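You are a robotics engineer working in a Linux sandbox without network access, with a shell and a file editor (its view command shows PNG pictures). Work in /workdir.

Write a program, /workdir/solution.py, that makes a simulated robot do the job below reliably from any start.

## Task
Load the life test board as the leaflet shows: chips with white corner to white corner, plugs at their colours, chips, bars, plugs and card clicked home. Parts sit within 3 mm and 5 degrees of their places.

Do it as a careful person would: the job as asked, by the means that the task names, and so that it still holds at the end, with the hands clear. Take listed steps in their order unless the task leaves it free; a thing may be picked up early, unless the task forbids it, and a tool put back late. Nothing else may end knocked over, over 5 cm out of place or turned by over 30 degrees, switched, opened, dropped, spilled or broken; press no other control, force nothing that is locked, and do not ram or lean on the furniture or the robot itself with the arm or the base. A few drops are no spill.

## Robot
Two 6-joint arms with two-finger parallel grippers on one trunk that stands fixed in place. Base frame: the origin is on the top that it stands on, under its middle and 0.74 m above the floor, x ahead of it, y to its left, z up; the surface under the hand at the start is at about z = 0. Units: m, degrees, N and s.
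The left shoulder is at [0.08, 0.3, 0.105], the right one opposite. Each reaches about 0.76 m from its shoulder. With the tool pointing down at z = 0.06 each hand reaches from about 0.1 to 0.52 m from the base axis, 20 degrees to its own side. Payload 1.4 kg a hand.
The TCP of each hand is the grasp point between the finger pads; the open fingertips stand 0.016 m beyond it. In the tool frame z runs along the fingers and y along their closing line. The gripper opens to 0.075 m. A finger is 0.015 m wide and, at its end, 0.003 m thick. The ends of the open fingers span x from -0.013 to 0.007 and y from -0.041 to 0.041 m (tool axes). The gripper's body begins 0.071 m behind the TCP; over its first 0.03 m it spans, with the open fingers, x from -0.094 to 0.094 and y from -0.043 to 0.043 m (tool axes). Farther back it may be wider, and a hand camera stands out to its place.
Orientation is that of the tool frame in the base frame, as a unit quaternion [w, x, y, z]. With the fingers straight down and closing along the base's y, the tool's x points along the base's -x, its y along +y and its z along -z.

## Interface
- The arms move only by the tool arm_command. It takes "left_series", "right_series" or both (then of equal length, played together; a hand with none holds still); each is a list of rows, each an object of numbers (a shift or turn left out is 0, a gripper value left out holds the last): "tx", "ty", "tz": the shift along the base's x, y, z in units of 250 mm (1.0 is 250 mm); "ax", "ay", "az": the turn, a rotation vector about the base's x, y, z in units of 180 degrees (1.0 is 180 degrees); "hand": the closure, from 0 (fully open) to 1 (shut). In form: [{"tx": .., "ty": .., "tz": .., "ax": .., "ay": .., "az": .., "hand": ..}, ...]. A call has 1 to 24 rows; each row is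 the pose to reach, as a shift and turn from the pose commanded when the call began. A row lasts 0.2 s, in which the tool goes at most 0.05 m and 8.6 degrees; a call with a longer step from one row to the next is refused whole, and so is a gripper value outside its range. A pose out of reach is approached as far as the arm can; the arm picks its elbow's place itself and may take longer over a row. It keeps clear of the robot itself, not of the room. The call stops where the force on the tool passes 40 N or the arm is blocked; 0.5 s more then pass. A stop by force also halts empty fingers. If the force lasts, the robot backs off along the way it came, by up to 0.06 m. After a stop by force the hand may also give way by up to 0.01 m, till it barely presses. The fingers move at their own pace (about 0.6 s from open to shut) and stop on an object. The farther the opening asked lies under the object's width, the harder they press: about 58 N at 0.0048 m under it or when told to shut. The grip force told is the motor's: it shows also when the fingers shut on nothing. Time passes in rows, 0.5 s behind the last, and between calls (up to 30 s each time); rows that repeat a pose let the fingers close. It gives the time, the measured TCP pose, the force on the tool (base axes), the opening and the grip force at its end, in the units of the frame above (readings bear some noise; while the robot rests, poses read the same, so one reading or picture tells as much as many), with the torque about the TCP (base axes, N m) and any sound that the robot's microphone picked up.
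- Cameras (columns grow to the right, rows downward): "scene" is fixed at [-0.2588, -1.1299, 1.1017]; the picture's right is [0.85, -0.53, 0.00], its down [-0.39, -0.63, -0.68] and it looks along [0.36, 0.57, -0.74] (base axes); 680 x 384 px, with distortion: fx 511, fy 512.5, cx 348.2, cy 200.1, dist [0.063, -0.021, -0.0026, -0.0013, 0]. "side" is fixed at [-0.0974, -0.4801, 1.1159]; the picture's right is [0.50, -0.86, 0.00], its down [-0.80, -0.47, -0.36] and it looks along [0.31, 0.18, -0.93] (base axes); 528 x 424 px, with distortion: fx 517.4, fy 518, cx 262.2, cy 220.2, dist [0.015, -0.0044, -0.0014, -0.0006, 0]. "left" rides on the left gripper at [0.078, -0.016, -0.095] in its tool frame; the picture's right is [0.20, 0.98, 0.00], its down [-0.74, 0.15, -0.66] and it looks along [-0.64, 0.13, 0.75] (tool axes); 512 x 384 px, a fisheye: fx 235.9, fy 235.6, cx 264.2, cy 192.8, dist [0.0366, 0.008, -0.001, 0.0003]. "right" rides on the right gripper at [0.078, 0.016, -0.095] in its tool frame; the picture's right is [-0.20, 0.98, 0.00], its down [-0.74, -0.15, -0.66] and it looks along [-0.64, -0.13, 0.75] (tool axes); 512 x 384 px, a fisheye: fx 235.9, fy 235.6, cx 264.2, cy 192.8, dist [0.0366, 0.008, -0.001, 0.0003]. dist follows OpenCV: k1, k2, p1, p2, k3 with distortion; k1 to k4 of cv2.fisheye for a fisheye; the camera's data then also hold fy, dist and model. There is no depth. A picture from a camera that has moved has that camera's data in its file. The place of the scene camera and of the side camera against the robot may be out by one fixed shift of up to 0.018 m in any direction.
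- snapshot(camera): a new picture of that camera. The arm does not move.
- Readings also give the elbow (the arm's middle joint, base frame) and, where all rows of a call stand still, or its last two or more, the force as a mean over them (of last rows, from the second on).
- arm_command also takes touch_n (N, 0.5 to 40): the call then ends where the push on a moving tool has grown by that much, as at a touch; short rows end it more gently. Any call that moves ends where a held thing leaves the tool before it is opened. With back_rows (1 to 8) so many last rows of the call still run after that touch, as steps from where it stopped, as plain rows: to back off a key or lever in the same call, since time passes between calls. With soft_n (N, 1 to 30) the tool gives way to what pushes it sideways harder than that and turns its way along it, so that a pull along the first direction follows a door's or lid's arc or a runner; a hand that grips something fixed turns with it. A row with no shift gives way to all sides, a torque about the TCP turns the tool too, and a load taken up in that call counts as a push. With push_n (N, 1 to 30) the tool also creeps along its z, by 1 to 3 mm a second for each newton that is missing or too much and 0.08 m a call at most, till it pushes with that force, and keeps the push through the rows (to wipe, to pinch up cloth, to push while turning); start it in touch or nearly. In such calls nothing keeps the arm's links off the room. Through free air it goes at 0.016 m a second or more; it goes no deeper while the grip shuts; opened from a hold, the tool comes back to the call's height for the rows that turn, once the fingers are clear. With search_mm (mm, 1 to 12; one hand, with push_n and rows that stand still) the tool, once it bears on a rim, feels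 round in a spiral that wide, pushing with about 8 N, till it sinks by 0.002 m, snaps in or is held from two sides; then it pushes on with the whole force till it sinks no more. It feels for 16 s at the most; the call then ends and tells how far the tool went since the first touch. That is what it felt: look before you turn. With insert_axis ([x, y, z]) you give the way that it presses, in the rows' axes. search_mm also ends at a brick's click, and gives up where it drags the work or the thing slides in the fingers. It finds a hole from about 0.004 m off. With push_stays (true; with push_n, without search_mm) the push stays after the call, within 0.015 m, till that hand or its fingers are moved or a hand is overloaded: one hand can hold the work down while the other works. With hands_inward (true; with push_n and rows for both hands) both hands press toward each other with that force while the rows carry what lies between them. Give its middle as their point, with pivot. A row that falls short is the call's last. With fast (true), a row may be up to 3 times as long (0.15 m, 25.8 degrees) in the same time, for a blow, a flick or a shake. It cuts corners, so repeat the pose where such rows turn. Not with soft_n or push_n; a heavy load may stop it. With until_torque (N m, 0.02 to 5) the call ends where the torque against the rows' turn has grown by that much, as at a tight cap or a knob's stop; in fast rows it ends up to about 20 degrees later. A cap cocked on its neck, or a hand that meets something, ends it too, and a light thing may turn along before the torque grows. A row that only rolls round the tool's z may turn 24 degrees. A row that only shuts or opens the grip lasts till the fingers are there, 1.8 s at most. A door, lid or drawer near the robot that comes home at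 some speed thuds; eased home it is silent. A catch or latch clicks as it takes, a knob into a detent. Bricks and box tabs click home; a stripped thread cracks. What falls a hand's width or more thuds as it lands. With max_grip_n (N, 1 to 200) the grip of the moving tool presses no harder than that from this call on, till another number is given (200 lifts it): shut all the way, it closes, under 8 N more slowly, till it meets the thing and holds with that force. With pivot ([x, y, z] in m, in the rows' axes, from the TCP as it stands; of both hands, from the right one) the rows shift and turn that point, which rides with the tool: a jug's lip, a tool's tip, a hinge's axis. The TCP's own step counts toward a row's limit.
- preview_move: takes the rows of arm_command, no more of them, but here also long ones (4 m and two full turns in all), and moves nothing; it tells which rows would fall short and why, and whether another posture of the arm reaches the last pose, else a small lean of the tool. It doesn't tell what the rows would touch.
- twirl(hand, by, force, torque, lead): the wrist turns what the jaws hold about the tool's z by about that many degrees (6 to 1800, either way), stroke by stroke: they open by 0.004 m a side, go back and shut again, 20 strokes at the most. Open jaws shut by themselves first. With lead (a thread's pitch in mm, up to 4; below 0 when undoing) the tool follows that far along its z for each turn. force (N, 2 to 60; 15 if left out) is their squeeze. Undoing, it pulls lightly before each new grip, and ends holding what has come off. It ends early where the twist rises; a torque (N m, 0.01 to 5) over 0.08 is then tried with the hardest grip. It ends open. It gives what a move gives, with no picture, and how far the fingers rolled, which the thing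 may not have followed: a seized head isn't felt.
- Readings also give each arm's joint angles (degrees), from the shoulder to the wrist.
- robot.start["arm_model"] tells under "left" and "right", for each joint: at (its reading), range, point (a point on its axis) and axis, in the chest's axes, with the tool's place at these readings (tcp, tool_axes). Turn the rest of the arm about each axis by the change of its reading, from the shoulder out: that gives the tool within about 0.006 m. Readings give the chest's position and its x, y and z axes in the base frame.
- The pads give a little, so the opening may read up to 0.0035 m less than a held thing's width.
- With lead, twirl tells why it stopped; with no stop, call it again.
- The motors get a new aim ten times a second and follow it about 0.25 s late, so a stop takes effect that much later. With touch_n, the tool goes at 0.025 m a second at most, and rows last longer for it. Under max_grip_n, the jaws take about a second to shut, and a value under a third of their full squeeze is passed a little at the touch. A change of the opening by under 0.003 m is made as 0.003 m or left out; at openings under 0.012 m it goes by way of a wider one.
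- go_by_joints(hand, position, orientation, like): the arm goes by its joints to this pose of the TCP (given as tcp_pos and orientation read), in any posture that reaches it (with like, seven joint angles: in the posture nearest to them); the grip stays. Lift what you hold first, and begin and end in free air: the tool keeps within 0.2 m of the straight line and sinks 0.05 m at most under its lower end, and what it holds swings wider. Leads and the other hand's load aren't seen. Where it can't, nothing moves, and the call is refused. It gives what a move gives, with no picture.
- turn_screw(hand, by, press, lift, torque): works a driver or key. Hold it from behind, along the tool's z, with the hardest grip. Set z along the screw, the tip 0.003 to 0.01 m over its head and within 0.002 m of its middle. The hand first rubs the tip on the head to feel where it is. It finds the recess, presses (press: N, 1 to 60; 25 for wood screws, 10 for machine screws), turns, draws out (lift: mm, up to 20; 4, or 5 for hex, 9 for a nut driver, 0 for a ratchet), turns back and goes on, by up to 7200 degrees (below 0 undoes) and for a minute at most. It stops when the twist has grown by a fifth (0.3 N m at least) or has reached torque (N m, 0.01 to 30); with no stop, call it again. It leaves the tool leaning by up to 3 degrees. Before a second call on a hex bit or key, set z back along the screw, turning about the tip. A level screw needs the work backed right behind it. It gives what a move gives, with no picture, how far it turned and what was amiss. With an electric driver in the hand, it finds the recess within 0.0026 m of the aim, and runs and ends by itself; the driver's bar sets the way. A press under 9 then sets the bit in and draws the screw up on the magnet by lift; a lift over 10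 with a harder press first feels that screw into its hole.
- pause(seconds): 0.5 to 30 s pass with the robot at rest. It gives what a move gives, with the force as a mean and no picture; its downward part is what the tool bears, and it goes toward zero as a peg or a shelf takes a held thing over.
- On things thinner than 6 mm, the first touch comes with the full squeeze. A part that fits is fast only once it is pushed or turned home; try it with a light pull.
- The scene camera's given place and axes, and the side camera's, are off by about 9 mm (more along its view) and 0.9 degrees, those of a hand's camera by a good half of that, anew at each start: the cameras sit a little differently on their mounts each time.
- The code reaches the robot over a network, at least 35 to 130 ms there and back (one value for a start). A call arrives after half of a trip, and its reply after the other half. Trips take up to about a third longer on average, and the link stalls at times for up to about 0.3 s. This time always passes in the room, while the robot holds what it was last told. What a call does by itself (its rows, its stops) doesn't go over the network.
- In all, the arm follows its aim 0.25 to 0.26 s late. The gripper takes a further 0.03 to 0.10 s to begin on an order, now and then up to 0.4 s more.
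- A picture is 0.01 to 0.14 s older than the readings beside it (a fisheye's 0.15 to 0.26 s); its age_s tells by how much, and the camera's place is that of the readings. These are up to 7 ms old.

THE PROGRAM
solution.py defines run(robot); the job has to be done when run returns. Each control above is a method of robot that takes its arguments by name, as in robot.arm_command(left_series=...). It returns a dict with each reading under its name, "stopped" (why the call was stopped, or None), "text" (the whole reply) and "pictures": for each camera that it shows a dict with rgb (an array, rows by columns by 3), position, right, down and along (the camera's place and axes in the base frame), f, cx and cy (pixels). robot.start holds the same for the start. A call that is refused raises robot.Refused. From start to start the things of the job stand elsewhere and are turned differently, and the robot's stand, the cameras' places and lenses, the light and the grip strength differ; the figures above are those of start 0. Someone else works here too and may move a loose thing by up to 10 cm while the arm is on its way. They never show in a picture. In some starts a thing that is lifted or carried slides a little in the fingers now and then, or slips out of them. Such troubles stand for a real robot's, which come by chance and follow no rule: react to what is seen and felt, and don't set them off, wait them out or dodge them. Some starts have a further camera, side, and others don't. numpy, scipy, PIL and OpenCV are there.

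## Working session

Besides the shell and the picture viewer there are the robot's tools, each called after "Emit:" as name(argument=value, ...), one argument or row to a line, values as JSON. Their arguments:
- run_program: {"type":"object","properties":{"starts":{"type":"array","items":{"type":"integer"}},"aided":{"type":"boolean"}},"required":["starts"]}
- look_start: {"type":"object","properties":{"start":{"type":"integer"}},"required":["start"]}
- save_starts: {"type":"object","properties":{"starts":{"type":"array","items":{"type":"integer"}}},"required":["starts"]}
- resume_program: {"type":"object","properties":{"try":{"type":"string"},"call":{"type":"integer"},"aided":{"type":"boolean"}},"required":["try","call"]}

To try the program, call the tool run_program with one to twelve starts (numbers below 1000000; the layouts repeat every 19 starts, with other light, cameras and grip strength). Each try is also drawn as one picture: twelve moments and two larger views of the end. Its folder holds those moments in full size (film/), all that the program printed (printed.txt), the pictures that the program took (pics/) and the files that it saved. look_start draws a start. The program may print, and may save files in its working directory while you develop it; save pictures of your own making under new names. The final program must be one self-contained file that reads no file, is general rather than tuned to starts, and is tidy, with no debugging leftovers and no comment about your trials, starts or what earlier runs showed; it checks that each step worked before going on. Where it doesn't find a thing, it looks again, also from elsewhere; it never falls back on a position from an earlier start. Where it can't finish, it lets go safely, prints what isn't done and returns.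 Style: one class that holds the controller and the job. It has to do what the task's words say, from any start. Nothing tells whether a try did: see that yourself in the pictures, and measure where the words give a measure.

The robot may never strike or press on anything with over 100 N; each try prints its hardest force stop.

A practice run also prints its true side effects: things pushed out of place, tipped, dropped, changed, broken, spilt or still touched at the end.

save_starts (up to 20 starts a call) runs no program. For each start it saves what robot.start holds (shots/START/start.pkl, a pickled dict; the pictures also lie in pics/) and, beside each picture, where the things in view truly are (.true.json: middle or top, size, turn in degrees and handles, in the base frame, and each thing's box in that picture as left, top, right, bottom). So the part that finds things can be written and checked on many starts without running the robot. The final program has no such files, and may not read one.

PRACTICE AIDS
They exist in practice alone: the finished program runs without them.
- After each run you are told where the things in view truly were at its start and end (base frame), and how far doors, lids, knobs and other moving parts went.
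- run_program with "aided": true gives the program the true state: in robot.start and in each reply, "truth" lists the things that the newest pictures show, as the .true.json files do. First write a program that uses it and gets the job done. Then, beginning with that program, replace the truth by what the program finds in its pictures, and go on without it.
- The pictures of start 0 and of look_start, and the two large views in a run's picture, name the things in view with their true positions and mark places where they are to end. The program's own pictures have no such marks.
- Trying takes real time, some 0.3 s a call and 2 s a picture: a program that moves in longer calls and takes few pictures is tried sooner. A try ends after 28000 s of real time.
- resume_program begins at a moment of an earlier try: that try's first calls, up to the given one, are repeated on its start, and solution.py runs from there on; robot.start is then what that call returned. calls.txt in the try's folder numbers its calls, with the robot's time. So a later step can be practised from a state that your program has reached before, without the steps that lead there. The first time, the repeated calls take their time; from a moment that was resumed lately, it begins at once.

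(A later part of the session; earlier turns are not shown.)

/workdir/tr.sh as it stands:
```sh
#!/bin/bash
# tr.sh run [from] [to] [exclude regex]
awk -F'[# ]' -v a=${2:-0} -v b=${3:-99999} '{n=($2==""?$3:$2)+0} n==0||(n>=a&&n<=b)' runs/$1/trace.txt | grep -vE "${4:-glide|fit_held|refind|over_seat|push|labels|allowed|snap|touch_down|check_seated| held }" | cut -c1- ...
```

```bash
cd /workdir; W=130 ./tr.sh 016_start19 420 | head -50; echo; W=130 ./tr.sh 016_start25 | head -40
```

```text
#462 t458 plan heat sink (345,90,-0,y-13) price 2.5 right skew0 open62 w44 tilt 14>14 to (256,-431,32,y-90) seat
#498 t497 plan heat sink (101,68,0,y66) price 3.1 right skew0 open62 w44 tilt 0>0 to (256,-271,32,y90) seat
#534 t536 plan heat sink (439,-177,0,y173) price 3.5 right skew0 open62 w44 tilt 0>0 to (256,-351,32,y90) seat
#570 t576 plan clamp bar (248,-777,0,y68) price 3.8 right skew0 open34 w16 tilt 14>14 to (256,-431,58,y90) seat
#610 t620 plan clamp bar (290,-648,-0,y91) price 2.9 right skew0 open34 w16 tilt 0>0 to (256,-271,58,y90) seat
#649 t660 plan clamp bar (278,-684,0,y90) price 3.2 right skew0 open34 w16 tilt 7>7 to (256,-351,58,y90) seat
#688 t700 plan white plug (81,-577,7,y52) price 21.4 right skew0 open46 w28 tilt 0>0 to (374,-191,7,y-150) spot
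#713 t736 plan white plug (374,-226,7,y-150) price 15.4 left skew0 open44 w26 tilt 49>41 to (365,-105,0,y-30) spot
 #714 arm_command {'right hand out of reach, approached as far as the arm can': 'row 8 (row 8: joint 4 at its end (1 is at the sho
 #717 arm_command {'left hand out of reach, approached as far as the arm can': 'row 19 (row 19: the arm is stretched; short by 0.0
 #720 arm_command {'left hand out of reach, approached as far as the arm can': 'row 1 (row 1: the arm is stretched; short by 0.027
 #721 arm_command {'left hand out of reach, approached as far as the arm can': 'row 1 (row 1: the arm is stretched; short by 0.029
 #724 arm_command {'left hand out of reach, approached as far as the arm can': 'row 1 (row 1: the arm is stretched; short by 0.032
 #725 arm_command {'left hand out of reach, approached as far as the arm can': 'row 1 (row 1: the arm is stretched; short by 0.025
 #726 arm_command {'left hand out of reach, approached as far as the arm can': 'row 1 (row 1: the arm is stretched; short by 0.028
#728 TROUBLE Trouble("the fingers didn't close on the part") < load step pick
 #729 arm_command {'left hand out of reach, approached as far as the arm can': 'row 1 (row 1: the arm is stretched; short by 0.031
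#729 t762 plan white plug (385,-234,7,y-150) price 16.2 left skew0 open44 w26 tilt 49>41 to (365,-105,0,y-30) spot
 #759 arm_command {'right hand out of reach, approached as far as the arm can': 'row 1 (row 1: joint 4 at its end (1 is at the sho
 #766 arm_command {'right hand out of reach, approached as far as the arm can': 'row 2 (row 2: joint 4 at its end (1 is at the sho
 #769 arm_command {'right hand out of reach, approached as far as the arm can': 'row 1 (row 1: joint 4 at its end (1 is at the sho
#779 t811 survey board (240,-350,0,y-90) leaflet (549,-463,0,y-80) chi(256,-430,23,y-90)0.72 chi(256,-350,23,y-90)0.83 chi(256,-27
#779 t811 plan white plug (373,-224,7,y-151) price 21.2 right skew0 open44 w26 tilt 49>41 to (155,-70,0,y-120) spot
#812 t863 survey board (240,-350,0,y-90) leaflet (549,-463,0,y-80) chi(256,-430,23,y-90)0.72 chi(256,-350,23,y-90)0.83 chi(256,-27
#812 t863 plan white plug (366,-216,0,y28) price 3.7 right skew0 open44 w26 tilt 7>7 to (189,-430,18,y90) seat
#814 TROUBLE Trouble('no clear way') < load step pick go_to travel
 #815 arm_command {'right hand out of reach, approached as far as the arm can': "row 4 (row 4: the arm can't take that pose from t
#815 t882 plan white plug (366,-216,0,y28) price 4.5 right skew0 open32 w14 tilt 7>7 to (189,-430,18,y-90) seat
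#817 TROUBLE Trouble('no clear way') < load step pick go_to travel
 #818 arm_command {'right hand out of reach, approached as far as the arm can': "row 1 (row 1: the arm can't take that pose from t
#818 t888 plan white plug (366,-216,0,y28) price 6.1 right skew0 open44 w26 tilt 7>7 to (189,-430,18,y-90) seat
#819 TROUBLE Trouble('no clear way') < load step pick go_to travel
 #820 arm_command {'right hand out of reach, approached as far as the arm can': "row 1 (row 1: the arm can't take that pose from t
#820 t891 plan white plug (366,-216,0,y28) price 5.5 right skew0 open44 w26 tilt 0>0 to (189,-430,18,y-90) seat
#821 TROUBLE Trouble('no clear way') < load step pick go_to travel
 #822 arm_command {'right hand out of reach, approached as far as the arm can': "row 2 (row 2: the arm can't take that pose from t
END cpu 98 missing [0, 0, 0, 1, 1, 1, 1]

#44 t46 survey board (240,-50,0,y-90) leaflet (540,25,0,y-92) chi(177,185,12,y-118)0.73 chi(142,119,12,y-118)0.73 chi(106,55,12,y6
#44 t46 plan chip (177,185,12,y-118) price 6.8 right skew0 open58 w40 tilt 21>21 to (256,-130,23,y-90) seat
 #45 arm_command {'left hand out of reach, approached as far as the arm can': 'row 3 (row 3: joint 4 at its end (1 is at the shoul
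#71 t94 plan chip (295,-350,0,y-150) price 1.9 right skew0 open58 w40 tilt 0>0 to (256,-50,23,y-90) seat
#122 t150 plan chip (138,122,12,y-118) price 2.0 left skew0 open58 w40 tilt 0>0 to (256,30,23,y-90) seat
 #123 arm_command {'right hand out of reach, approached as far as the arm can': 'row 18 (row 18: joint 4 at its end (1 is at the s
#139 TROUBLE Trouble("the fingers didn't close on the part") < load step pick
#140 t196 plan chip (144,119,12,y-118) price 2.8 right skew0 open58 w40 tilt 0>0 to (256,30,23,y-90) seat
 #141 arm_command {'left hand out of reach, approached as far as the arm can': 'row 3 (row 3: joint 4 at its end (1 is at the shou
 #142 arm_command {'left hand out of reach, approached as far as the arm can': "row 5 (row 5: the arm would meet the robot's body;
#142 TROUBLE Trouble('no clear way') < load step pick go_to travel
#142 t199 plan chip (144,119,12,y-118) price 4.2 left skew0 open58 w40 tilt 0>0 to (256,30,23,y-90) seat
 #144 arm_command {'left hand out of reach, approached as far as the arm can': 'row 6 (row 6: joint 4 at its end (1 is at the shou
 #145 arm_command {'left hand out of reach, approached as far as the arm can': 'row 1 (row 1: joint 4 at its end (1 is at the shou
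#147 t205 plan chip (107,52,12,y62) price 7.5 right skew0 open50 w40 tilt 7>7 to (256,-50,23,y-90) seat
 #148 arm_command {'left hand out of reach, approached as far as the arm can': 'row 1 (row 1: joint 4 at its end (1 is at the shou
#149 TROUBLE Trouble('no clear way') < load step pick go_to travel
#149 t208 plan chip (107,52,12,y62) price 6.4 left skew0 open58 w40 tilt 7>7 to (256,-50,23,y-90) seat
 #151 arm_command {'left hand out of reach, approached as far as the arm can': 'row 4 (row 4: joint 4 at its end (1 is at the shou
 #152 arm_command {'left hand out of reach, approached as far as the arm can': 'row 1 (row 1: joint 4 at its end (1 is at the shou
 #156 arm_command {'left hand out of reach, approached as far as the arm can': 'row 4 (row 4: joint 4 at its end (1 is at the shou
 #171 arm_command {'left hand out of reach, approached as far as the arm can': 'row 4 (row 4: joint 4 at its end (1 is at the shou
 #175 arm_command {'right hand out of reach, approached as far as the arm can': 'row 2 (row 2: joint 4 at its end (1 is at the sho
 #182 arm_command {'right hand out of reach, approached as far as the arm can': 'row 1 (row 1: joint 4 at its end (1 is at the sho
 #185 arm_command {'right hand out of reach, approached as far as the arm can': 'row 1 (row 1: joint 4 at its end (1 is at the sho
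 #188 arm_command {'right hand out of reach, approached as far as the arm can': 'row 1 (row 1: joint 4 at its end (1 is at the sho
#195 t250 survey board (240,-49,0,y-90) leaflet (556,37,0,y-87) chi(256,-129,23,y-90)0.87 chi(100,62,12,y-118)0.36 hea(366,383,0,y
#195 t250 plan chip (100,62,12,y-118) price 5.9 left skew0 open50 w40 tilt 7>7 to (256,31,23,y-90) seat
 #196 arm_command {'right hand out of reach, approached as far as the arm can': 'row 1 (row 1: joint 4 at its end (1 is at the sho
 #201 arm_command {'left hand out of reach, approached as far as the arm can': 'row 3 (row 3: joint 4 at its end (1 is at the shou
#242 t310 survey board (240,-49,0,y-90) leaflet (524,33,0,y-88) chi(256,-129,23,y-90)0.87 chi(105,54,12,y-118)0.75 chi(141,119,12,
#242 t310 plan chip (105,54,12,y-118) price 6.5 right skew0 open50 w40 tilt 7>7 to (256,31,23,y-90) seat
 #245 arm_command {'right hand out of reach, approached as far as the arm can': 'row 17 (row 17: joint 6 at its end (1 is at the s
 #246 arm_command {'right hand out of reach, approached as far as the arm can': 'row 1 (row 1: joint 6 at its end (1 is at the sho
#247 TROUBLE Trouble('a pose is out of reach') < load step pick go_to travel send
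 #249 arm_command {'right hand out of reach, approached as far as the arm can': 'row 12 (row 12: joint 4 at its end (1 is at the s
END cpu 34 missing [2, 3, 3, 1, 1, 1, 1]
```

```bash
cd /workdir && W=130 ./tr.sh 016_start29 | head -36; echo; W=130 ./tr.sh 016_start30 | head -50; grep -h RIM runs/016*/trace.txt
```

```text
#44 t46 survey board (240,-200,0,y-90) leaflet (547,-219,0,y-98) chi(188,28,12,y-90)0.81 chi(187,103,12,y-91)0.79 chi(188,178,12,y
#44 t46 plan chip (188,28,12,y-90) price 1.9 right skew0 open58 w40 tilt 0>0 to (256,-120,23,y-90) seat
 #45 arm_command {'left hand out of reach, approached as far as the arm can': 'row 3 (row 3: joint 4 at its end (1 is at the shoul
#105 t120 plan chip (186,108,12,y-90) price 2.4 right skew0 open58 w40 tilt 0>0 to (256,-200,23,y-90) seat
#156 t177 plan chip (186,183,12,y-90) price 9.1 left skew0 open58 w40 tilt 0>0 to (85,-105,0,y-90) spot
 #157 arm_command {'right hand out of reach, approached as far as the arm can': 'row 18 (row 18: joint 4 at its end (1 is at the s
#172 TROUBLE Trouble("the fingers didn't close on the part") < load step pick
#173 t220 plan chip (191,178,12,y-90) price 10.7 left skew0 open58 w40 tilt 7>7 to (85,-105,0,y-90) spot
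#187 TROUBLE Trouble("the fingers didn't close on the part") < load step pick
#188 t254 plan chip (191,178,12,y-90) price 13.3 left skew0 open58 w40 tilt 14>14 to (85,-105,0,y-90) spot
#202 TROUBLE Trouble("the fingers didn't close on the part") < load step pick
#203 t287 plan chip (191,178,12,y-90) price 12.9 left skew0 open58 w40 tilt 0>0 to (85,-140,0,y-90) spot
#216 TROUBLE Trouble("the fingers didn't close on the part") < load step pick
#217 t317 plan chip (191,177,12,y-90) price 15.6 left skew0 open58 w40 tilt 7>7 to (120,140,0,y-120) spot
 #236 arm_command {'left hand out of reach, approached as far as the arm can': 'row 2 (row 2: joint 4 at its end (1 is at the shou
 #239 arm_command {'left hand out of reach, approached as far as the arm can': 'row 5 (row 5: joint 4 at its end (1 is at the shou
 #243 arm_command {'right hand out of reach, approached as far as the arm can': 'row 1 (row 1: joint 4 at its end (1 is at the sho
 #250 arm_command {'right hand out of reach, approached as far as the arm can': 'row 1 (row 1: joint 4 at its end (1 is at the sho
 #253 arm_command {'right hand out of reach, approached as far as the arm can': 'row 1 (row 1: joint 4 at its end (1 is at the sho
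 #256 arm_command {'right hand out of reach, approached as far as the arm can': 'row 1 (row 1: joint 4 at its end (1 is at the sho
#263 t361 survey board (240,-199,0,y-90) leaflet (549,-226,0,y-95) chi(256,-119,23,y-90)0.79 chi(256,-199,23,y-90)0.81 chi(185,178
#263 t361 plan chip (185,178,12,y-90) price 17.7 left skew0 open58 w40 tilt 0>0 to (85,-140,0,y-90) spot
 #264 arm_command {'right hand out of reach, approached as far as the arm can': 'row 1 (row 1: joint 4 at its end (1 is at the sho
 #269 arm_command {'left hand out of reach, approached as far as the arm can': 'row 1 (row 1: joint 4 at its end (1 is at the shou
#310 t416 survey board (240,-199,0,y-90) leaflet (552,-217,0,y-92) chi(256,-119,23,y-90)0.79 chi(256,-199,23,y-90)0.81 chi(188,179
#310 t416 plan chip (188,179,12,y-90) price 20.7 left skew0 open58 w40 tilt 14>14 to (85,-105,0,y-120) spot
END cpu 35 missing [1, 3, 3, 1, 1, 1, 1]

#44 t43 survey board (190,198,0,y-90) leaflet (521,195,0,y-80) chi(131,446,12,y-80)0.82 chi(120,521,12,y-80)0.75 chi(105,595,12,y-
#44 t43 plan chip (131,446,12,y-80) price 2.3 left skew0 open58 w40 tilt 0>0 to (206,118,23,y-90) seat
 #45 arm_command {'right hand out of reach, approached as far as the arm can': 'row 3 (row 3: joint 4 at its end (1 is at the shou
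#112 t119 plan chip (120,521,12,y-80) price 2.9 left skew0 open58 w40 tilt 0>0 to (206,198,23,y-90) seat
#173 t172 plan chip (106,596,12,y-80) price 12.9 left skew0 open58 w40 tilt 28>28 to (206,278,23,y-90) seat
#302 TROUBLE Trouble("the part doesn't enter its seat") < load step insert enter
#333 t295 plan chip (190,560,0,y60) price 14.7 left skew0 open58 w40 tilt 28>28 to (206,278,23,y-90) seat
#461 TROUBLE Trouble("the part doesn't enter its seat") < load step insert enter
#492 t416 plan chip (225,560,0,y60) price 17.9 left skew0 open58 w40 tilt 28>28 to (206,278,23,y-90) seat
#563 t479 plan heat sink (265,474,0,y85) price 1.8 left skew0 open62 w44 tilt 0>0 to (206,118,32,y90) seat
#599 t516 plan heat sink (349,356,-0,y4) price 4.3 left skew0 open54 w44 tilt 0>0 to (206,198,32,y-90) seat
#635 t554 plan heat sink (321,674,0,y61) price 8.4 left skew0 open62 w44 tilt 21>21 to (206,278,32,y-90) seat
 #656 arm_command {'left hand out of reach, approached as far as the arm can': 'row 2 (row 2: joint 4 at its end (1 is at the shou
 #662 arm_command {'left hand out of reach, approached as far as the arm can': 'row 2 (row 2: joint 4 at its end (1 is at the shou
#672 t601 plan heat sink (225,560,0,y30) price 10.7 left skew0 open62 w44 tilt 21>21 to (206,278,32,y90) seat
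 #693 arm_command {'left hand out of reach, approached as far as the arm can': 'row 2 (row 2: joint 4 at its end (1 is at the shou
 #699 arm_command {'left hand out of reach, approached as far as the arm can': 'row 2 (row 2: joint 4 at its end (1 is at the shou
#710 t648 plan heat sink (225,525,0,y-90) price 11.1 left skew0 open62 w44 tilt 21>21 to (206,278,32,y90) seat
 #731 arm_command {'left hand out of reach, approached as far as the arm can': 'row 2 (row 2: joint 4 at its end (1 is at the shou
 #737 arm_command {'left hand out of reach, approached as far as the arm can': 'row 1 (row 1: joint 4 at its end (1 is at the shou
#752 t690 plan clamp bar (246,-264,0,y133) price 3.4 right skew0 open34 w16 tilt 7>7 to (206,118,58,y-90) seat
 #753 arm_command {'left hand out of reach, approached as far as the arm can': 'row 11 (row 11: joint 4 at its end (1 is at the sh
#767 TROUBLE Trouble("the fingers didn't close on the part") < load step pick
#768 t731 plan clamp bar (252,-265,0,y133) price 3.7 right skew0 open34 w16 tilt 7>7 to (206,118,58,y-90) seat
 #770 arm_command {'right hand out of reach, approached as far as the arm can': 'row 2 (row 2: joint 4 at its end (1 is at the sho
#772 t734 plan clamp bar (215,-86,0,y95) price 3.0 left skew0 open34 w16 tilt 14>14 to (206,118,58,y90) seat
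 #773 arm_command {'right hand out of reach, approached as far as the arm can': 'row 11 (row 11: joint 4 at its end (1 is at the s
#774 TROUBLE Trouble('no clear way') < load step pick go_to travel
#774 t738 plan clamp bar (215,-86,0,y95) price 2.9 left skew0 open34 w16 tilt 7>7 to (206,118,58,y90) seat
#775 TROUBLE Trouble('no clear way') < load step pick go_to travel
#775 t741 plan clamp bar (215,-86,0,y95) price 3.4 left skew0 open34 w16 tilt 7>7 to (206,118,58,y90) seat
#776 TROUBLE Trouble('no clear way') < load step pick go_to travel
#776 t743 plan clamp bar (215,-86,0,y95) price 4.5 left skew0 open34 w16 tilt 14>14 to (206,118,58,y90) seat
#777 TROUBLE Trouble('no clear way') < load step pick go_to travel
#777 t745 plan clamp bar (215,-86,0,y95) price 3.2 left skew0 open34 w16 tilt 14>14 to (206,118,58,y90) seat
#778 TROUBLE Trouble('no clear way') < load step pick go_to travel
#778 t747 plan clamp bar (215,-86,0,y95) price 3.4 right skew0 open34 w16 tilt 7>7 to (206,118,58,y-90) seat
 #780 arm_command {'right hand out of reach, approached as far as the arm can': 'row 2 (row 2: joint 4 at its end (1 is at the sho
 #784 arm_command {'right hand out of reach, approached as far as the arm can': 'row 2 (row 2: joint 4 at its end (1 is at the sho
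 #785 arm_command {'right hand out of reach, approached as far as the arm can': 'row 1 (row 1: joint 4 at its end (1 is at the sho
 #789 arm_command {'right hand out of reach, approached as far as the arm can': 'row 1 (row 1: joint 4 at its end (1 is at the sho
 #791 arm_command {'right hand out of reach, approached as far as the arm can': 'row 1 (row 1: joint 4 at its end (1 is at the sho
 #793 arm_command {'right hand out of reach, approached as far as the arm can': 'row 2 (row 2: joint 4 at its end (1 is at the sho
#796 TROUBLE Trouble("the fingers didn't close on the part") < load step pick
#796 t768 plan clamp bar (213,-85,0,y95) price 3.8 left skew0 open34 w16 tilt 0>0 to (206,118,58,y-90) seat
 #797 arm_command {'right hand out of reach, approached as far as the arm can': 'row 8 (row 8: joint 4 at its end (1 is at the sho
 #799 arm_command {'left hand out of reach, approached as far as the arm can': 'row 1 (row 1: joint 4 at its end (1 is at the shou
 #803 arm_command {'left hand out of reach, approached as far as the arm can': "row 9 (row 9: the arm would meet the robot's body;
 #806 arm_command {'stopped': 'stopped in row 10 (left hand): the force on the tool passed its limit at 55 N (the readings are fro
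 #809 arm_command {'left hand out of reach, approached as far as the arm can': 'row 17 (row 17: joint 4 at its end (1 is at the sh
#74 t89 touch_down chip RIM [3. 3.9 -0.2 -0.1 -0.3 0.6]
#133 t148 touch_down chip RIM [3.6 3.6 -0.8 -0.2 -0.5 0.1]
#260 t262 touch_down chip RIM [2.5 3.1 -0.9 0.6 0.1 -0.4]
#312 t317 touch_down chip RIM [3.3 3.2 -0.6 0.2 -0.1 -0.4]
#439 t432 touch_down chip RIM [3. 4.5 -1. 0.6 0.7 -0.3]
#99 t123 touch_down chip RIM [1.6 3.8 -1. 0.9 0.1 -0.1]
#74 t87 touch_down chip RIM [3.3 1.3 -0.7 -0.4 0.1 -0.1]
#134 t151 touch_down chip RIM [2.4 3.6 -1.2 0.8 0.4 -0.3]
#73 t82 touch_down chip RIM [3.3 0.4 -1. -0. -0.1 0.3]
#141 t150 touch_down chip RIM [3.2 2.2 -1. 0.4 -0.3 0.4]
#213 t205 touch_down chip RIM [2.5 1.9 -1.6 0.2 0. -0.2]
#372 t326 touch_down chip RIM [3.4 3.4 -1.8 0.1 0. -0.]
#532 t446 touch_down chip RIM [3.3 2.1 -1.5 0.4 -0.1 -0.1]
```

```bash
cd /workdir && ls && wc -l src/*.py && cat mk.sh tr.sh && cat src/m_control.py
```

```text
__pycache__
bak
dev
mk.sh
mont.py
old
pics
pre.py
runs
shots
solution.py
src
start0
tmp
tr.sh
truth.py
   89 src/a_geom.py
   96 src/b_solid.py
  131 src/c_models.py
  211 src/d_vision.py
  133 src/e_search.py
   96 src/f_arm.py
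  163 src/g_map.py
  154 src/m_control.py
  181 src/n_see.py
   78 src/o_plan.py
  276 src/p_job.py
    2 src/z_run.py
 1610 total
#!/bin/bash
# mk.sh [dev file]: builds solution.py
cd /workdir; cat src/[a-y]_*.py > solution.py
if [ -n "$1" ]; then cat "$1" >> solution.py; else cat src/z_*.py >> solution.py; fi
python -m py_compile solution.py
#!/bin/bash
# tr.sh run [from] [to] [exclude regex]
awk -F'[# ]' -v a=${2:-0} -v b=${3:-99999} '{n=($2==""?$3:$2)+0} n==0||(n>=a&&n<=b)' runs/$1/trace.txt | grep -vE "${4:-glide|fit_held|refind|over_seat|push|labels|allowed|snap|touch_down|check_seated| held }" | cut -c1-${W:-150}
# ---------------------------------------------------------------- the controller and the job

REGRIP_PRICE = 4


class Trouble(Exception):
    """A step did not work as it should."""


class BoardLoader:
    def __init__(self, robot):
        self.robot, self.reading = robot, robot.start
        self.arms = [Record(side=side, terms=USUAL_TERMS.copy(), mount=None, aim=None, bias=np.zeros(6), held=None,
                            parking=None, friction=JOINT_FRICTION, barred=[])
                     for side in SHOULDERS]
        for arm in self.arms:
            arm.first = self.motors(arm)
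        self.board = self.leaflet = self.last_arm = None
        self.sightings, self.parts, self.labels = [], [], np.zeros((3, 3))
        self.clicks = self.setbacks = 0
        self.chance = np.random.default_rng(0)
        self.ground = np.zeros(MAP_SIZE, np.int8)

    # ------------------------------------------------------------ readings and commands

    def read_tool(self, arm):
        w, x, y, z = self.reading[arm.side + "_orientation"]
        return pose(Rotation.from_quat([x, y, z, w]).as_matrix(), self.reading[arm.side + "_tcp_pos"])

    def motors(self, arm):
        """The joint readings, sharpened by the finer reading of the tool's position."""
        tool = self.read_tool(arm)
        angles = np.delete(self.reading[arm.side + "_joint angles"], 2)
        if arm.side == "left":
            angles = angles * (-1, 1, 1, 1, -1, -1) + (0, 0, 0, 0, 180, 0)
        angles = (2 * angles + angles_for(arm.side, tool)[0]) / 3
        slope = jacobian(arm.side, angles)[:3]
        gap = tool[:3, 3] - tool_at(arm.side, angles)[:3, 3]
        return angles + slope.T @ np.linalg.solve(slope @ slope.T + np.eye(3) * (3 * MM) ** 2, gap)

    def tool(self, arm):
        return true_tool(arm, self.motors(arm))

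    def opening(self, arm):
        return self.reading[arm.side + "_width"] / MM

    @staticmethod
    def series(arm, aims, opening):
        """The rows that take the motors' aim through the given joint angles."""
        start, tools = tool_at(arm.side, arm.aim), tool_at(arm.side, np.array(aims))
        moves = np.c_[(tools[:, :3, 3] - start[:3, 3]) / 0.25,
                      Rotation.from_matrix(tools[:, :3, :3] @ start[:3, :3].T).as_rotvec() / np.pi]
        grip = {} if opening is None else {"hand": float(np.clip(1 - opening / 75, 0, 1))}
        return {arm.side + "_series": [dict(zip(("tx", "ty", "tz", "ax", "ay", "az"), move), **grip) for move in moves.tolist()]}

    def send(self, arm, aims, opening=None, stride=0.035):
        """Runs the motors' aim through the given joint angles, at most `stride` in a row."""
        steps = []
        for before, after in zip([arm.aim, *aims], aims):
            fine = tool_at(arm.side, np.linspace(before, after, 9))
            lengths, turns = apart(fine[:-1], fine[1:])
            count = int(8 * max(lengths.max() / stride, turns.max() / 7.5)) + 1
            steps += list(np.linspace(before, after, count + 1)[1:])
        for first in range(0, len(steps), 24):
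            batch = steps[first:first + 24]
            self.reading, arm.aim = self.robot.arm_command(**self.series(arm, batch, opening)), batch[-1]
            self.clicks += len(re.findall("snap|click", self.reading.get("heard", "")))
            short = re.search(rf"out of reach[^(]*\b{len(batch)} \(", self.reading["text"])
            reason = self.reading["stopped"] or short and "a pose is out of reach"
            if reason:
                if "robot's body" in self.reading["text"]:
                    arm.barred.append(arm.aim)
                self.reset_aim(arm)
                raise Trouble(reason)

    def allowed(self, arm, tool, opening):
        """Asks the robot whether it lets the hand come to a pose near the arm's own foot, and a little nearer."""
        inward = unit((SHOULDERS[arm.side] - tool[:3, 3]) * (1, 1, 0))
        near = motors_for(arm, shift(*np.outer((-0.07, 0, 0.004), inward)[:, :2].T, (0.04, 0.02, 0)) @ tool)[0]
        ends = [arm.aim, lookout(arm, arm.aim[0], 0.2), lookout(arm, near[0, 0], 0.2), *near]
        aims = np.concatenate([np.linspace(a, b, count + 1)[1:] for a, b, count in zip(ends, ends[1:], (4, 9, 4, 4, 2))])
        text = self.robot.preview_move(**self.series(arm, aims, opening))["text"]
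        return not re.search(rf"short[^(]*\b({len(aims) - 1}|{len(aims)})\b", text)

    def reset_aim(self, arm):
        """Makes the commanded pose known, where the arm stands."""
        arm.aim = self.motors(arm)
        tool = tool_at(arm.side, arm.aim + arm.bias)
        x, y, z, w = Rotation.from_matrix(tool[:3, :3]).as_quat().tolist()
        with suppress(self.robot.Refused):
            self.reading = self.robot.go_by_joints(hand=arm.side, position=tool[:3, 3].tolist(), orientation=[w, x, y, z])
            arm.aim = arm.aim + arm.bias

    def set_fingers(self, arm, opening):
        self.send(arm, [arm.aim], opening)

    # ------------------------------------------------------------ moving

    def glide(self, arm, goal, step=0.008, free=True):
        """Goes straight to a pose of the tool, allowing for the joints' friction and sag. In `free` air it learns both."""
        here, before = self.tool(arm), self.motors(arm)
        distance, angle = apart(here, goal)
        count = int(max(distance / step, angle / 3)) + 1
        motors = motors_for(arm, between(here, goal, np.arange(1, count + 1) / count))[0]
        ways = np.clip((motors - before) / 0.12, -1, 1)
        self.send(arm, motors + arm.bias + arm.friction * ways)
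        if free:
            miss = np.clip(motors[-1] - self.motors(arm), -0.6, 0.6)
            arm.bias = arm.bias + 0.5 * miss
            arm.friction = np.clip(arm.friction + 0.12 * miss * ways[-1], 0.05, 0.9)

    def lower(self, arm, goal, *heights):
        """Comes down over a pose in stages, of which each one makes up for the miss of the last."""
        for height in heights:
            self.glide(arm, shift(z=height * MM) @ goal)

    @staticmethod
    def over(arm, tool, height):
        """A pose raised by a height, or by as much of it as the arm allows."""
        tools = shift(z=height * np.array([1, 0.8, 0.6, 0.4, 0.2])) @ tool
        return tools[np.argmax(motors_for(arm, tools)[1] > 0.5)]

    def rise(self, arm, height=0.035):
        self.glide(arm, self.over(arm, self.tool(arm), height), free=False)

    def travel(self, arm, goal):
        """Goes round whatever stands in the way to a posture."""
        reach = finger_skin(round(self.opening(arm)))
        if arm.held:
            reach = np.r_[reach, apply(inverse(arm.held.grip), arm.held.kind.skin)]
        path = route(arm, self.motors(arm), goal, reach, self.maps(arm, arm.held, parked=False))
        if path is None:
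            raise Trouble("no clear way")
        self.send(arm, path + arm.bias)

    def park(self, arm):
        if np.abs(self.motors(arm) - arm.parking).max() > 5:
            self.travel(arm, arm.parking)

    def go_to(self, arm, tool, height, opening=None):
        """Parks the other arm and travels to a height over a pose of the tool, with the fingers no wider than need be."""
        self.park(self.arms[arm is self.arms[0]])
        if opening is not None and opening < self.opening(arm) - 3:
            self.set_fingers(arm, opening)
        self.travel(arm, motors_for(arm, self.over(arm, tool, height))[0])
        if opening is not None and opening > self.opening(arm) + 1:
            self.set_fingers(arm, opening)

    def push(self, arm, tool, point, force):
        """Bears down with a force through a point, without letting the soft joints tilt the tool."""
        motors = motors_for(arm, tool)[0]
        torques = -force * jacobian(arm.side, motors, shift(*apply(inverse(tool), point)))[2] / DEG
        self.send(arm, [motors + arm.bias + torques / JOINT_STIFFNESS], stride=0.004)
```

```bash
cd /workdir && cat src/n_see.py src/o_plan.py
```

```text
    # ------------------------------------------------------------ seeing

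    def find_mount(self, arm, picture):
        """Finds where a hand's camera sits from the fingers in its picture."""
        given = inverse(self.read_tool(arm)) @ camera_place(picture)
        fingers = fit(make_view(picture, camera_place(picture)), hand_shape(round(self.opening(arm))), inverse(given),
                      spread(5, 0.5), reaches=(20, 15, 10, 8, 6, 4, 3, 3, 2, 2, 1.5))
        arm.mount = inverse(fingers.place) if fingers.matched > 0.5 else given

    def view_of(self, picture, arm=None):
        """A picture made ready, with the fingers masked."""
        view = make_view(picture, self.tool(arm) @ arm.mount if arm else camera_place(picture))
        view.arm, view.motors = arm, arm and self.motors(arm)
        view.blockers = [(hand_shape(round(self.opening(arm))), inverse(arm.mount))] if arm else []
        view.open = view.usable * ~outline_mask(view, view.blockers, 2)
        return view

    @staticmethod
    def load_in(view):
        """The part in the fingers, as a scene in the camera's frame."""
        part = view.arm and view.arm.held
        return [(part.kind.shape, inverse(part.grip @ view.arm.mount))] if part else []

    def look(self, arm):
        self.reading = self.robot.pause(seconds=0.5)
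        return self.view_of(self.robot.snapshot(camera=arm.side)["pictures"][arm.side], arm)

    def loaded(self, board):
        """The parts that sit on the board, as a scene."""
        return [(part.kind.shape, board @ part.seat) for part in self.parts if part.seat is not None]

    def sight_board(self, view, rough=False):
        """Fits the board in a hand's picture and keeps that for the calibration. Gives its pose as seen, or None."""
        place = find_large([view], "board", places_round(self.board, 0.04, 8))[0] if rough else self.board
        place, reaches = inverse(view.place) @ place, (10, 8, 6, 4, 3, 2, 2, 1.5)
        found = fit(view, BOARD, place, spread(10, 2), self.loaded(place) + self.load_in(view), reaches)
        if found.count < 80 or found.matched < 0.55:
            return None
        doubt = 4 * np.linalg.inv(found.information + np.diag(spread(100, 30) ** -2)) + np.diag(spread(0.8, 0.2) ** 2)
        self.sightings.append(Record(arm=view.arm, motors=view.motors, place=view.arm.mount @ found.place,
                                     weight=np.linalg.cholesky(np.linalg.inv(doubt)).T))
        x, y = combinations(np.linspace(-10, 10, 5), (-2, 0, 2))
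        pixels = project(view, apply(found.place @ shift(np.array(STATIONS) * MM), np.c_[x, y + LABEL_Y, 0 * x + PCB] * MM))
        if not self.loaded(place) + self.load_in(view):
            self.labels += [sample(view.shares[PAINT_CODES[kind.paint]] * view.open, pixels).mean(1) for kind in PLUGS]
        return view.place @ found.place

    def calibrate(self, views=()):
        """Fits the board's place and the arms' errors to the sightings of the board, and corrects views by them."""
        start, groups = self.board, []
        for arm in self.arms:
            own = [s for s in self.sightings if s.arm is arm]
            own = own[:10] + own[10:][-30:]
            groups.append([np.array([getattr(s, key) for s in own]) for key in ("motors", "place", "weight")])

        def misfits(values):
            self.board, errors = start @ shift(*values[:2] * MM) @ turn("z", values[2]), [values[:3] / 30]
            for arm, terms, (motors, places, weights) in zip(self.arms, values[3:].reshape(2, -1), groups):
                arm.terms = terms
                at_first = (true_tool(arm, arm.first) - tool_at(arm.side, arm.first))[:3, 3]
                errors += [(terms - USUAL_TERMS) / TERM_SPREADS, at_first / (3 * MM)]
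                if len(motors):
                    gaps = to_twist(inverse(true_tool(arm, motors) @ places) @ self.board)
                    errors.append((weights @ gaps[..., None]).ravel())
            return np.concatenate(errors)

        guess = np.concatenate([np.zeros(3)] + [arm.terms for arm in self.arms])
        misfits(least_squares(misfits, guess, loss="soft_l1", f_scale=2, max_nfev=25).x)
        for part in self.parts:
            if part.seat is not None:
                part.place = self.board @ part.seat
        for view in views:
            if view.arm:
                view.place = true_tool(view.arm, view.motors) @ view.arm.mount

    def things_in(self, view, kind=None):
        """The board, the leaflet and the parts, but for the loose ones of a kind, as a scene in the camera's frame."""
        things = [(BOARD, self.board), (LEAFLET, self.leaflet)]
        things += [(part.kind.shape, part.place) for part in self.others(kind)]
        return [(body, inverse(view.place) @ place) for body, place in things if place is not None] + self.load_in(view)

    def loose(self, kind):
        return [part for part in self.parts if part.kind is kind and part.seat is None]

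    def others(self, kind):
        return [part for part in self.parts if part.kind is not kind or part.seat is not None]

    def take_stock(self, views, kind):
        """Looks for the loose parts of a kind, the nearest patches of its paint first."""
        parts = [part for part in self.loose(kind) if not any(in_plain_sight(view, part) for view in views)]
        wanted, patches = len(self.free_seats(kind)), [(blob, view) for view in views for blob in blobs(view, kind)]
        for blob, view in sorted(patches, key=lambda patch: patch[0].distance):
            sure = [(kind.shape, inverse(view.place) @ part.place) for part in parts if part.score > SURE]
            depth = cast(self.things_in(view, kind) + sure, rays_of(view, blob.pixel + NEIGHBOURS)).depth.min()
            found = len(sure) < wanted and depth > blob.distance + 0.015 and find_part(view, kind, blob, kind.rests)
            if found and found.score > DOUBTFUL:
                score = found.score - max(0, blob.distance - 0.3) / 3
                parts.append(Record(kind=kind, place=found.place, score=score, seat=None))
        kept = []
        for part in sorted(parts, key=lambda part: -part.score):
            if all(np.linalg.norm(middle_of(part) - middle_of(other)) > 0.025 for other in kept):
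                kept.append(part)
        self.parts = self.others(kind) + kept[:wanted]

    def map_ground(self, view, strays=False):
        """Marks the cells that a hand's picture shows as bare table, as a dark holder or, for now, as a stray part."""
        low, high = np.sort(np.array(cells(view.place[:3, 3] + np.array([[-0.42], [0.42]]))).T, axis=0)
        window = np.s_[low[0]:high[0], low[1]:high[1]]
        points = cell_points()[window] + np.float32([0, 0, 9 * MM]) * np.float32([0, 1])[:, None, None, None]
        steep = unit(points - np.float32(view.place[:3, 3]))[..., 2] < -0.55
        pixels = project(view, apply(np.float32(inverse(view.place)), points))
        unknown = view.open * ~outline_mask(view, self.things_in(view), 3)
        self.ground[self.ground == STRAY] = UNSEEN
        for mark, paints in ((STRAY, {kind.paint for kind in KINDS if strays}), (HOLDER, ["dark"])):
            share = view.shares[[PAINT_CODES[paint] for paint in paints]].sum(0) * unknown
            taken = (steep & (sample(share, pixels) > 0.5)).all(0)
            self.ground[window][cv2.morphologyEx(np.uint8(taken), cv2.MORPH_OPEN, np.ones((5, 5))) > 0] = mark
        self.ground[window][(steep & (sample(view.shares[PAINT_CODES["table"]] * view.open, pixels) > 0.6)).any(0)] = FREE

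    def fixed_views(self):
        names = [name for name in self.robot.start["pictures"] if name not in SHOULDERS]
        return [self.view_of(self.robot.snapshot(camera=name)["pictures"][name]) for name in names]

    def find_leaflet(self, views, places):
        facing = unit(apply(inverse(places), self.board[:3, 3]))[:, 1] < -0.6
        place, score = find_large(views, "leaflet", places[facing])
        self.leaflet = place if score > 0.1 else self.leaflet

    def first_look(self):
        """Finds the board and the leaflet roughly, and draws both hands back to where they can swing freely."""
        pictures = dict(self.robot.start["pictures"])
        for arm in self.arms:
            self.find_mount(arm, pictures[arm.side])
        views = [self.view_of(pictures.pop(arm.side), arm) for arm in self.arms] + [*map(self.view_of, pictures.values())]
        self.board = find_large(views, "board", table_places())[0]
        self.find_leaflet(views, table_places())
        for arm in self.arms:
            self.reset_aim(arm)
            arm.parking = lookout(arm, arm.aim[0], 0.19)
            self.send(arm, [arm.parking])

    def clear_lookout(self, arm, swing, radii):
        """The first lookout at a bearing that keeps well clear of all things, or None."""
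        motors, maps = lookout(arm, swing, np.array(radii)), self.maps(arm, parked=False)
        tools = true_tool(arm, motors)
        room = np.minimum(body_room(arm, motors, tools, maps.far, maps.far), clearance(tools, finger_skin(75), maps.far))
        return next(iter(motors[room > 0]), None)

    def sweep(self, arm, radius):
        """Pictures from round an arm's foot, from its inner side to its outer side."""
        views = []
        self.set_fingers(arm, 75)
        for swing in np.arange(-100, 100, 32) * np.sign(SHOULDERS[arm.side][1]):
            motors = self.clear_lookout(arm, swing, (radius, radius - 0.03))
            if motors is not None:
                with suppress(Trouble):
                    self.travel(arm, motors)
                    views.append(self.look(arm))
        return views

    def survey(self, radius=0.19):
        """Looks all round, calibrates the arms by the board, lists the loose parts and finds where to park."""
        views = [view for arm in self.arms for view in self.sweep(arm, radius)]
        known = list(self.sightings)
        for rough in (True, False):
            self.sightings = list(known)
            for view in views:
                self.sight_board(view, rough)
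            self.calibrate(views)
        if self.leaflet is not None:
            self.find_leaflet(views, places_round(self.leaflet, 0.04, 8))
        distant = self.fixed_views()
        for kind in KINDS:
            self.take_stock(views + distant, kind)
        for view in views:
            self.map_ground(view)
        for arm in self.arms:
            parking = self.clear_lookout(arm, self.motors(arm)[0], (0.38, 0.32, 0.26))
            arm.parking = self.motors(arm) if parking is None else parking
        self.work_area = np.array([*apply(self.board, BOARD.corners), *SHOULDERS.values(), *map(middle_of, self.parts)])

    # ------------------------------------------------------------ planning

    def lumps(self, moving=None):
        """The solids of everything on the table but the arms and a part that is about to be moved."""
        groups = [(MAST, np.eye(4)), (BOARD.solids, self.board), (LEAFLET_STEPS, self.leaflet)]
        groups += [(part.kind.shape.solids, part.place) for part in self.parts if part is not moving]
        return [apply(place, solid.corners) for solids, place in groups if place is not None for solid in solids]

    def maps(self, arm, moving=None, parked=True):
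        """What stands in an arm's way, with the other arm parked or where it is."""
        other = self.arms[arm is self.arms[0]]
        idle = arm_lumps(other, other.parking if parked else self.motors(other))
        return height_maps(self.ground, self.lumps(moving) + idle)

    def free_places(self, part):
        """Poses for a part on bare table, well inside the area that the job's things stand on."""
        heights = height_maps(self.ground, self.lumps(part)).tight
        bare = paint_cells(np.zeros(MAP_SIZE, np.uint8), self.work_area, 1) & (self.ground == FREE) & (heights == 0)
        room = cv2.distanceTransform(bare, cv2.DIST_L2, 5) * CELL
        x, y = combinations(np.arange(0.05, 0.55, 0.035), np.arange(-0.7, 0.7, 0.035))
        spots = np.c_[x, y][room[cells(np.c_[x, y])] > np.abs(part.kind.skin[:, :2]).max() + 0.022]
        rests = np.array([rest for rest in part.kind.rests if apply(rest, part.kind.skin)[:, 2].min() < MM])
        spots = spots[np.argsort(np.linalg.norm(spots - self.board[:2, 3], axis=1))[:70]]
        yaws = turn("z", np.arange(0, 360, 30))
        return (shift(*spots.T)[:, None, None] @ yaws[:, None] @ rests).reshape(-1, 4, 4)

    def free_seats(self, kind):
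        taken = [part.seat[:3, 3] for part in self.parts if part.kind is kind and part.seat is not None]
        seats = kind.seats
        if kind.name.endswith("plug"):
            seats = [seats[linear_sum_assignment(-self.labels)[1][[plug.name for plug in PLUGS].index(kind.name)]]]
        return [seat for seat in seats if all(np.linalg.norm(seat[:3, 3] - other) > 0.01 for other in taken)]

    def prices(self, part, maps, tools, openings, ask=True):
        """For each arm, the costs of poses of the tool. If none is safely possible, the robot is asked about the best."""
        strict = [0.3 if arm.held is part else 1 for arm in self.arms]
        prices = np.array([work_costs(arm, tools, openings, *its) for arm, *its in zip(self.arms, maps, strict)])
        if ask and np.isinf(prices).all():
            daring = np.array([work_costs(arm, tools, openings, *its, -12 * MM) for arm, *its in zip(self.arms, maps, strict)])
            for index in zip(*np.unravel_index(np.argsort(daring, None)[:min(40, np.isfinite(daring).sum())], daring.shape)):
                if self.allowed(self.arms[index[0]], tools[index[1:]], np.broadcast_to(openings, daring.shape)[index]):
                    prices[index] = daring[index]
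        return prices + self.setbacks * self.chance.random(prices.shape)

    def plan(self, part):
        """The next move of a loose or held part: the arm, the grip, and a seat or a place to regrip it at."""
        kind, maps = part.kind, [self.maps(arm, part) for arm in self.arms]
        tools, widths, held = kind.grips, kind.widths, [arm.held is part for arm in self.arms]
        seats = (np.array(self.free_seats(kind))[:, None] @ kind.twins).reshape(-1, 4, 4)
        goals = self.board @ shift(z=kind.entry) @ seats[:, None]
        seated = 2 * self.prices(part, maps, goals @ tools, widths + RELEASE_GAP)
        if any(held):
            direct = 2 * self.prices(part, maps, goals @ part.grip, part.width + RELEASE_GAP)
            seated = np.concatenate([seated, direct + (np.inf if part.failures > 1 else 0)], -1)
            tools, widths, starts = np.r_[tools, [part.grip]], np.r_[widths, part.width], None
            picks = np.full((2, 1, len(tools)), np.inf)
            picks[held, 0, -1] = 0
        else:
            starts, openings, extras = pick_poses(part)
            variants = self.prices(part, maps, starts, openings) + extras
            picks = variants.min(1, keepdims=True)
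        onward, spots = seated, self.free_places(part) if (picks + seated).min() > REGRIP_PRICE else []
        if len(spots):
            holds = self.prices(part, maps, np.float32(spots[:, None]) @ np.float32(tools), widths + PICK_GAP, False)
            detours = REGRIP_PRICE + 2 * np.linalg.norm(spots[:, :3, 3] - (part.place + self.board)[:3, 3] / 2, axis=1)
            for _ in range(2):
                ways = (holds + onward.min(1, keepdims=True))[..., :len(kind.grips)] + kind.prices
                onward = np.concatenate([seated, holds + (ways.min((0, 2)) + detours)[:, None]], 1)
        total = picks + onward
        side, goal, grip = np.unravel_index(total.argmin(), total.shape)
        move = Record(price=total.min(), arm=self.arms[side], grip=tools[grip], width=widths[grip],
                      seat=seats[goal] if goal < len(seats) else None,
                      place=self.board @ seats[goal] if goal < len(seats) else spots[goal - len(seats)])
        if starts is not None:
            variant = variants[side, :, grip].argmin()
            move.start, move.opening = inverse(part.place) @ starts[variant, grip], openings[variant, grip]
        return move
```

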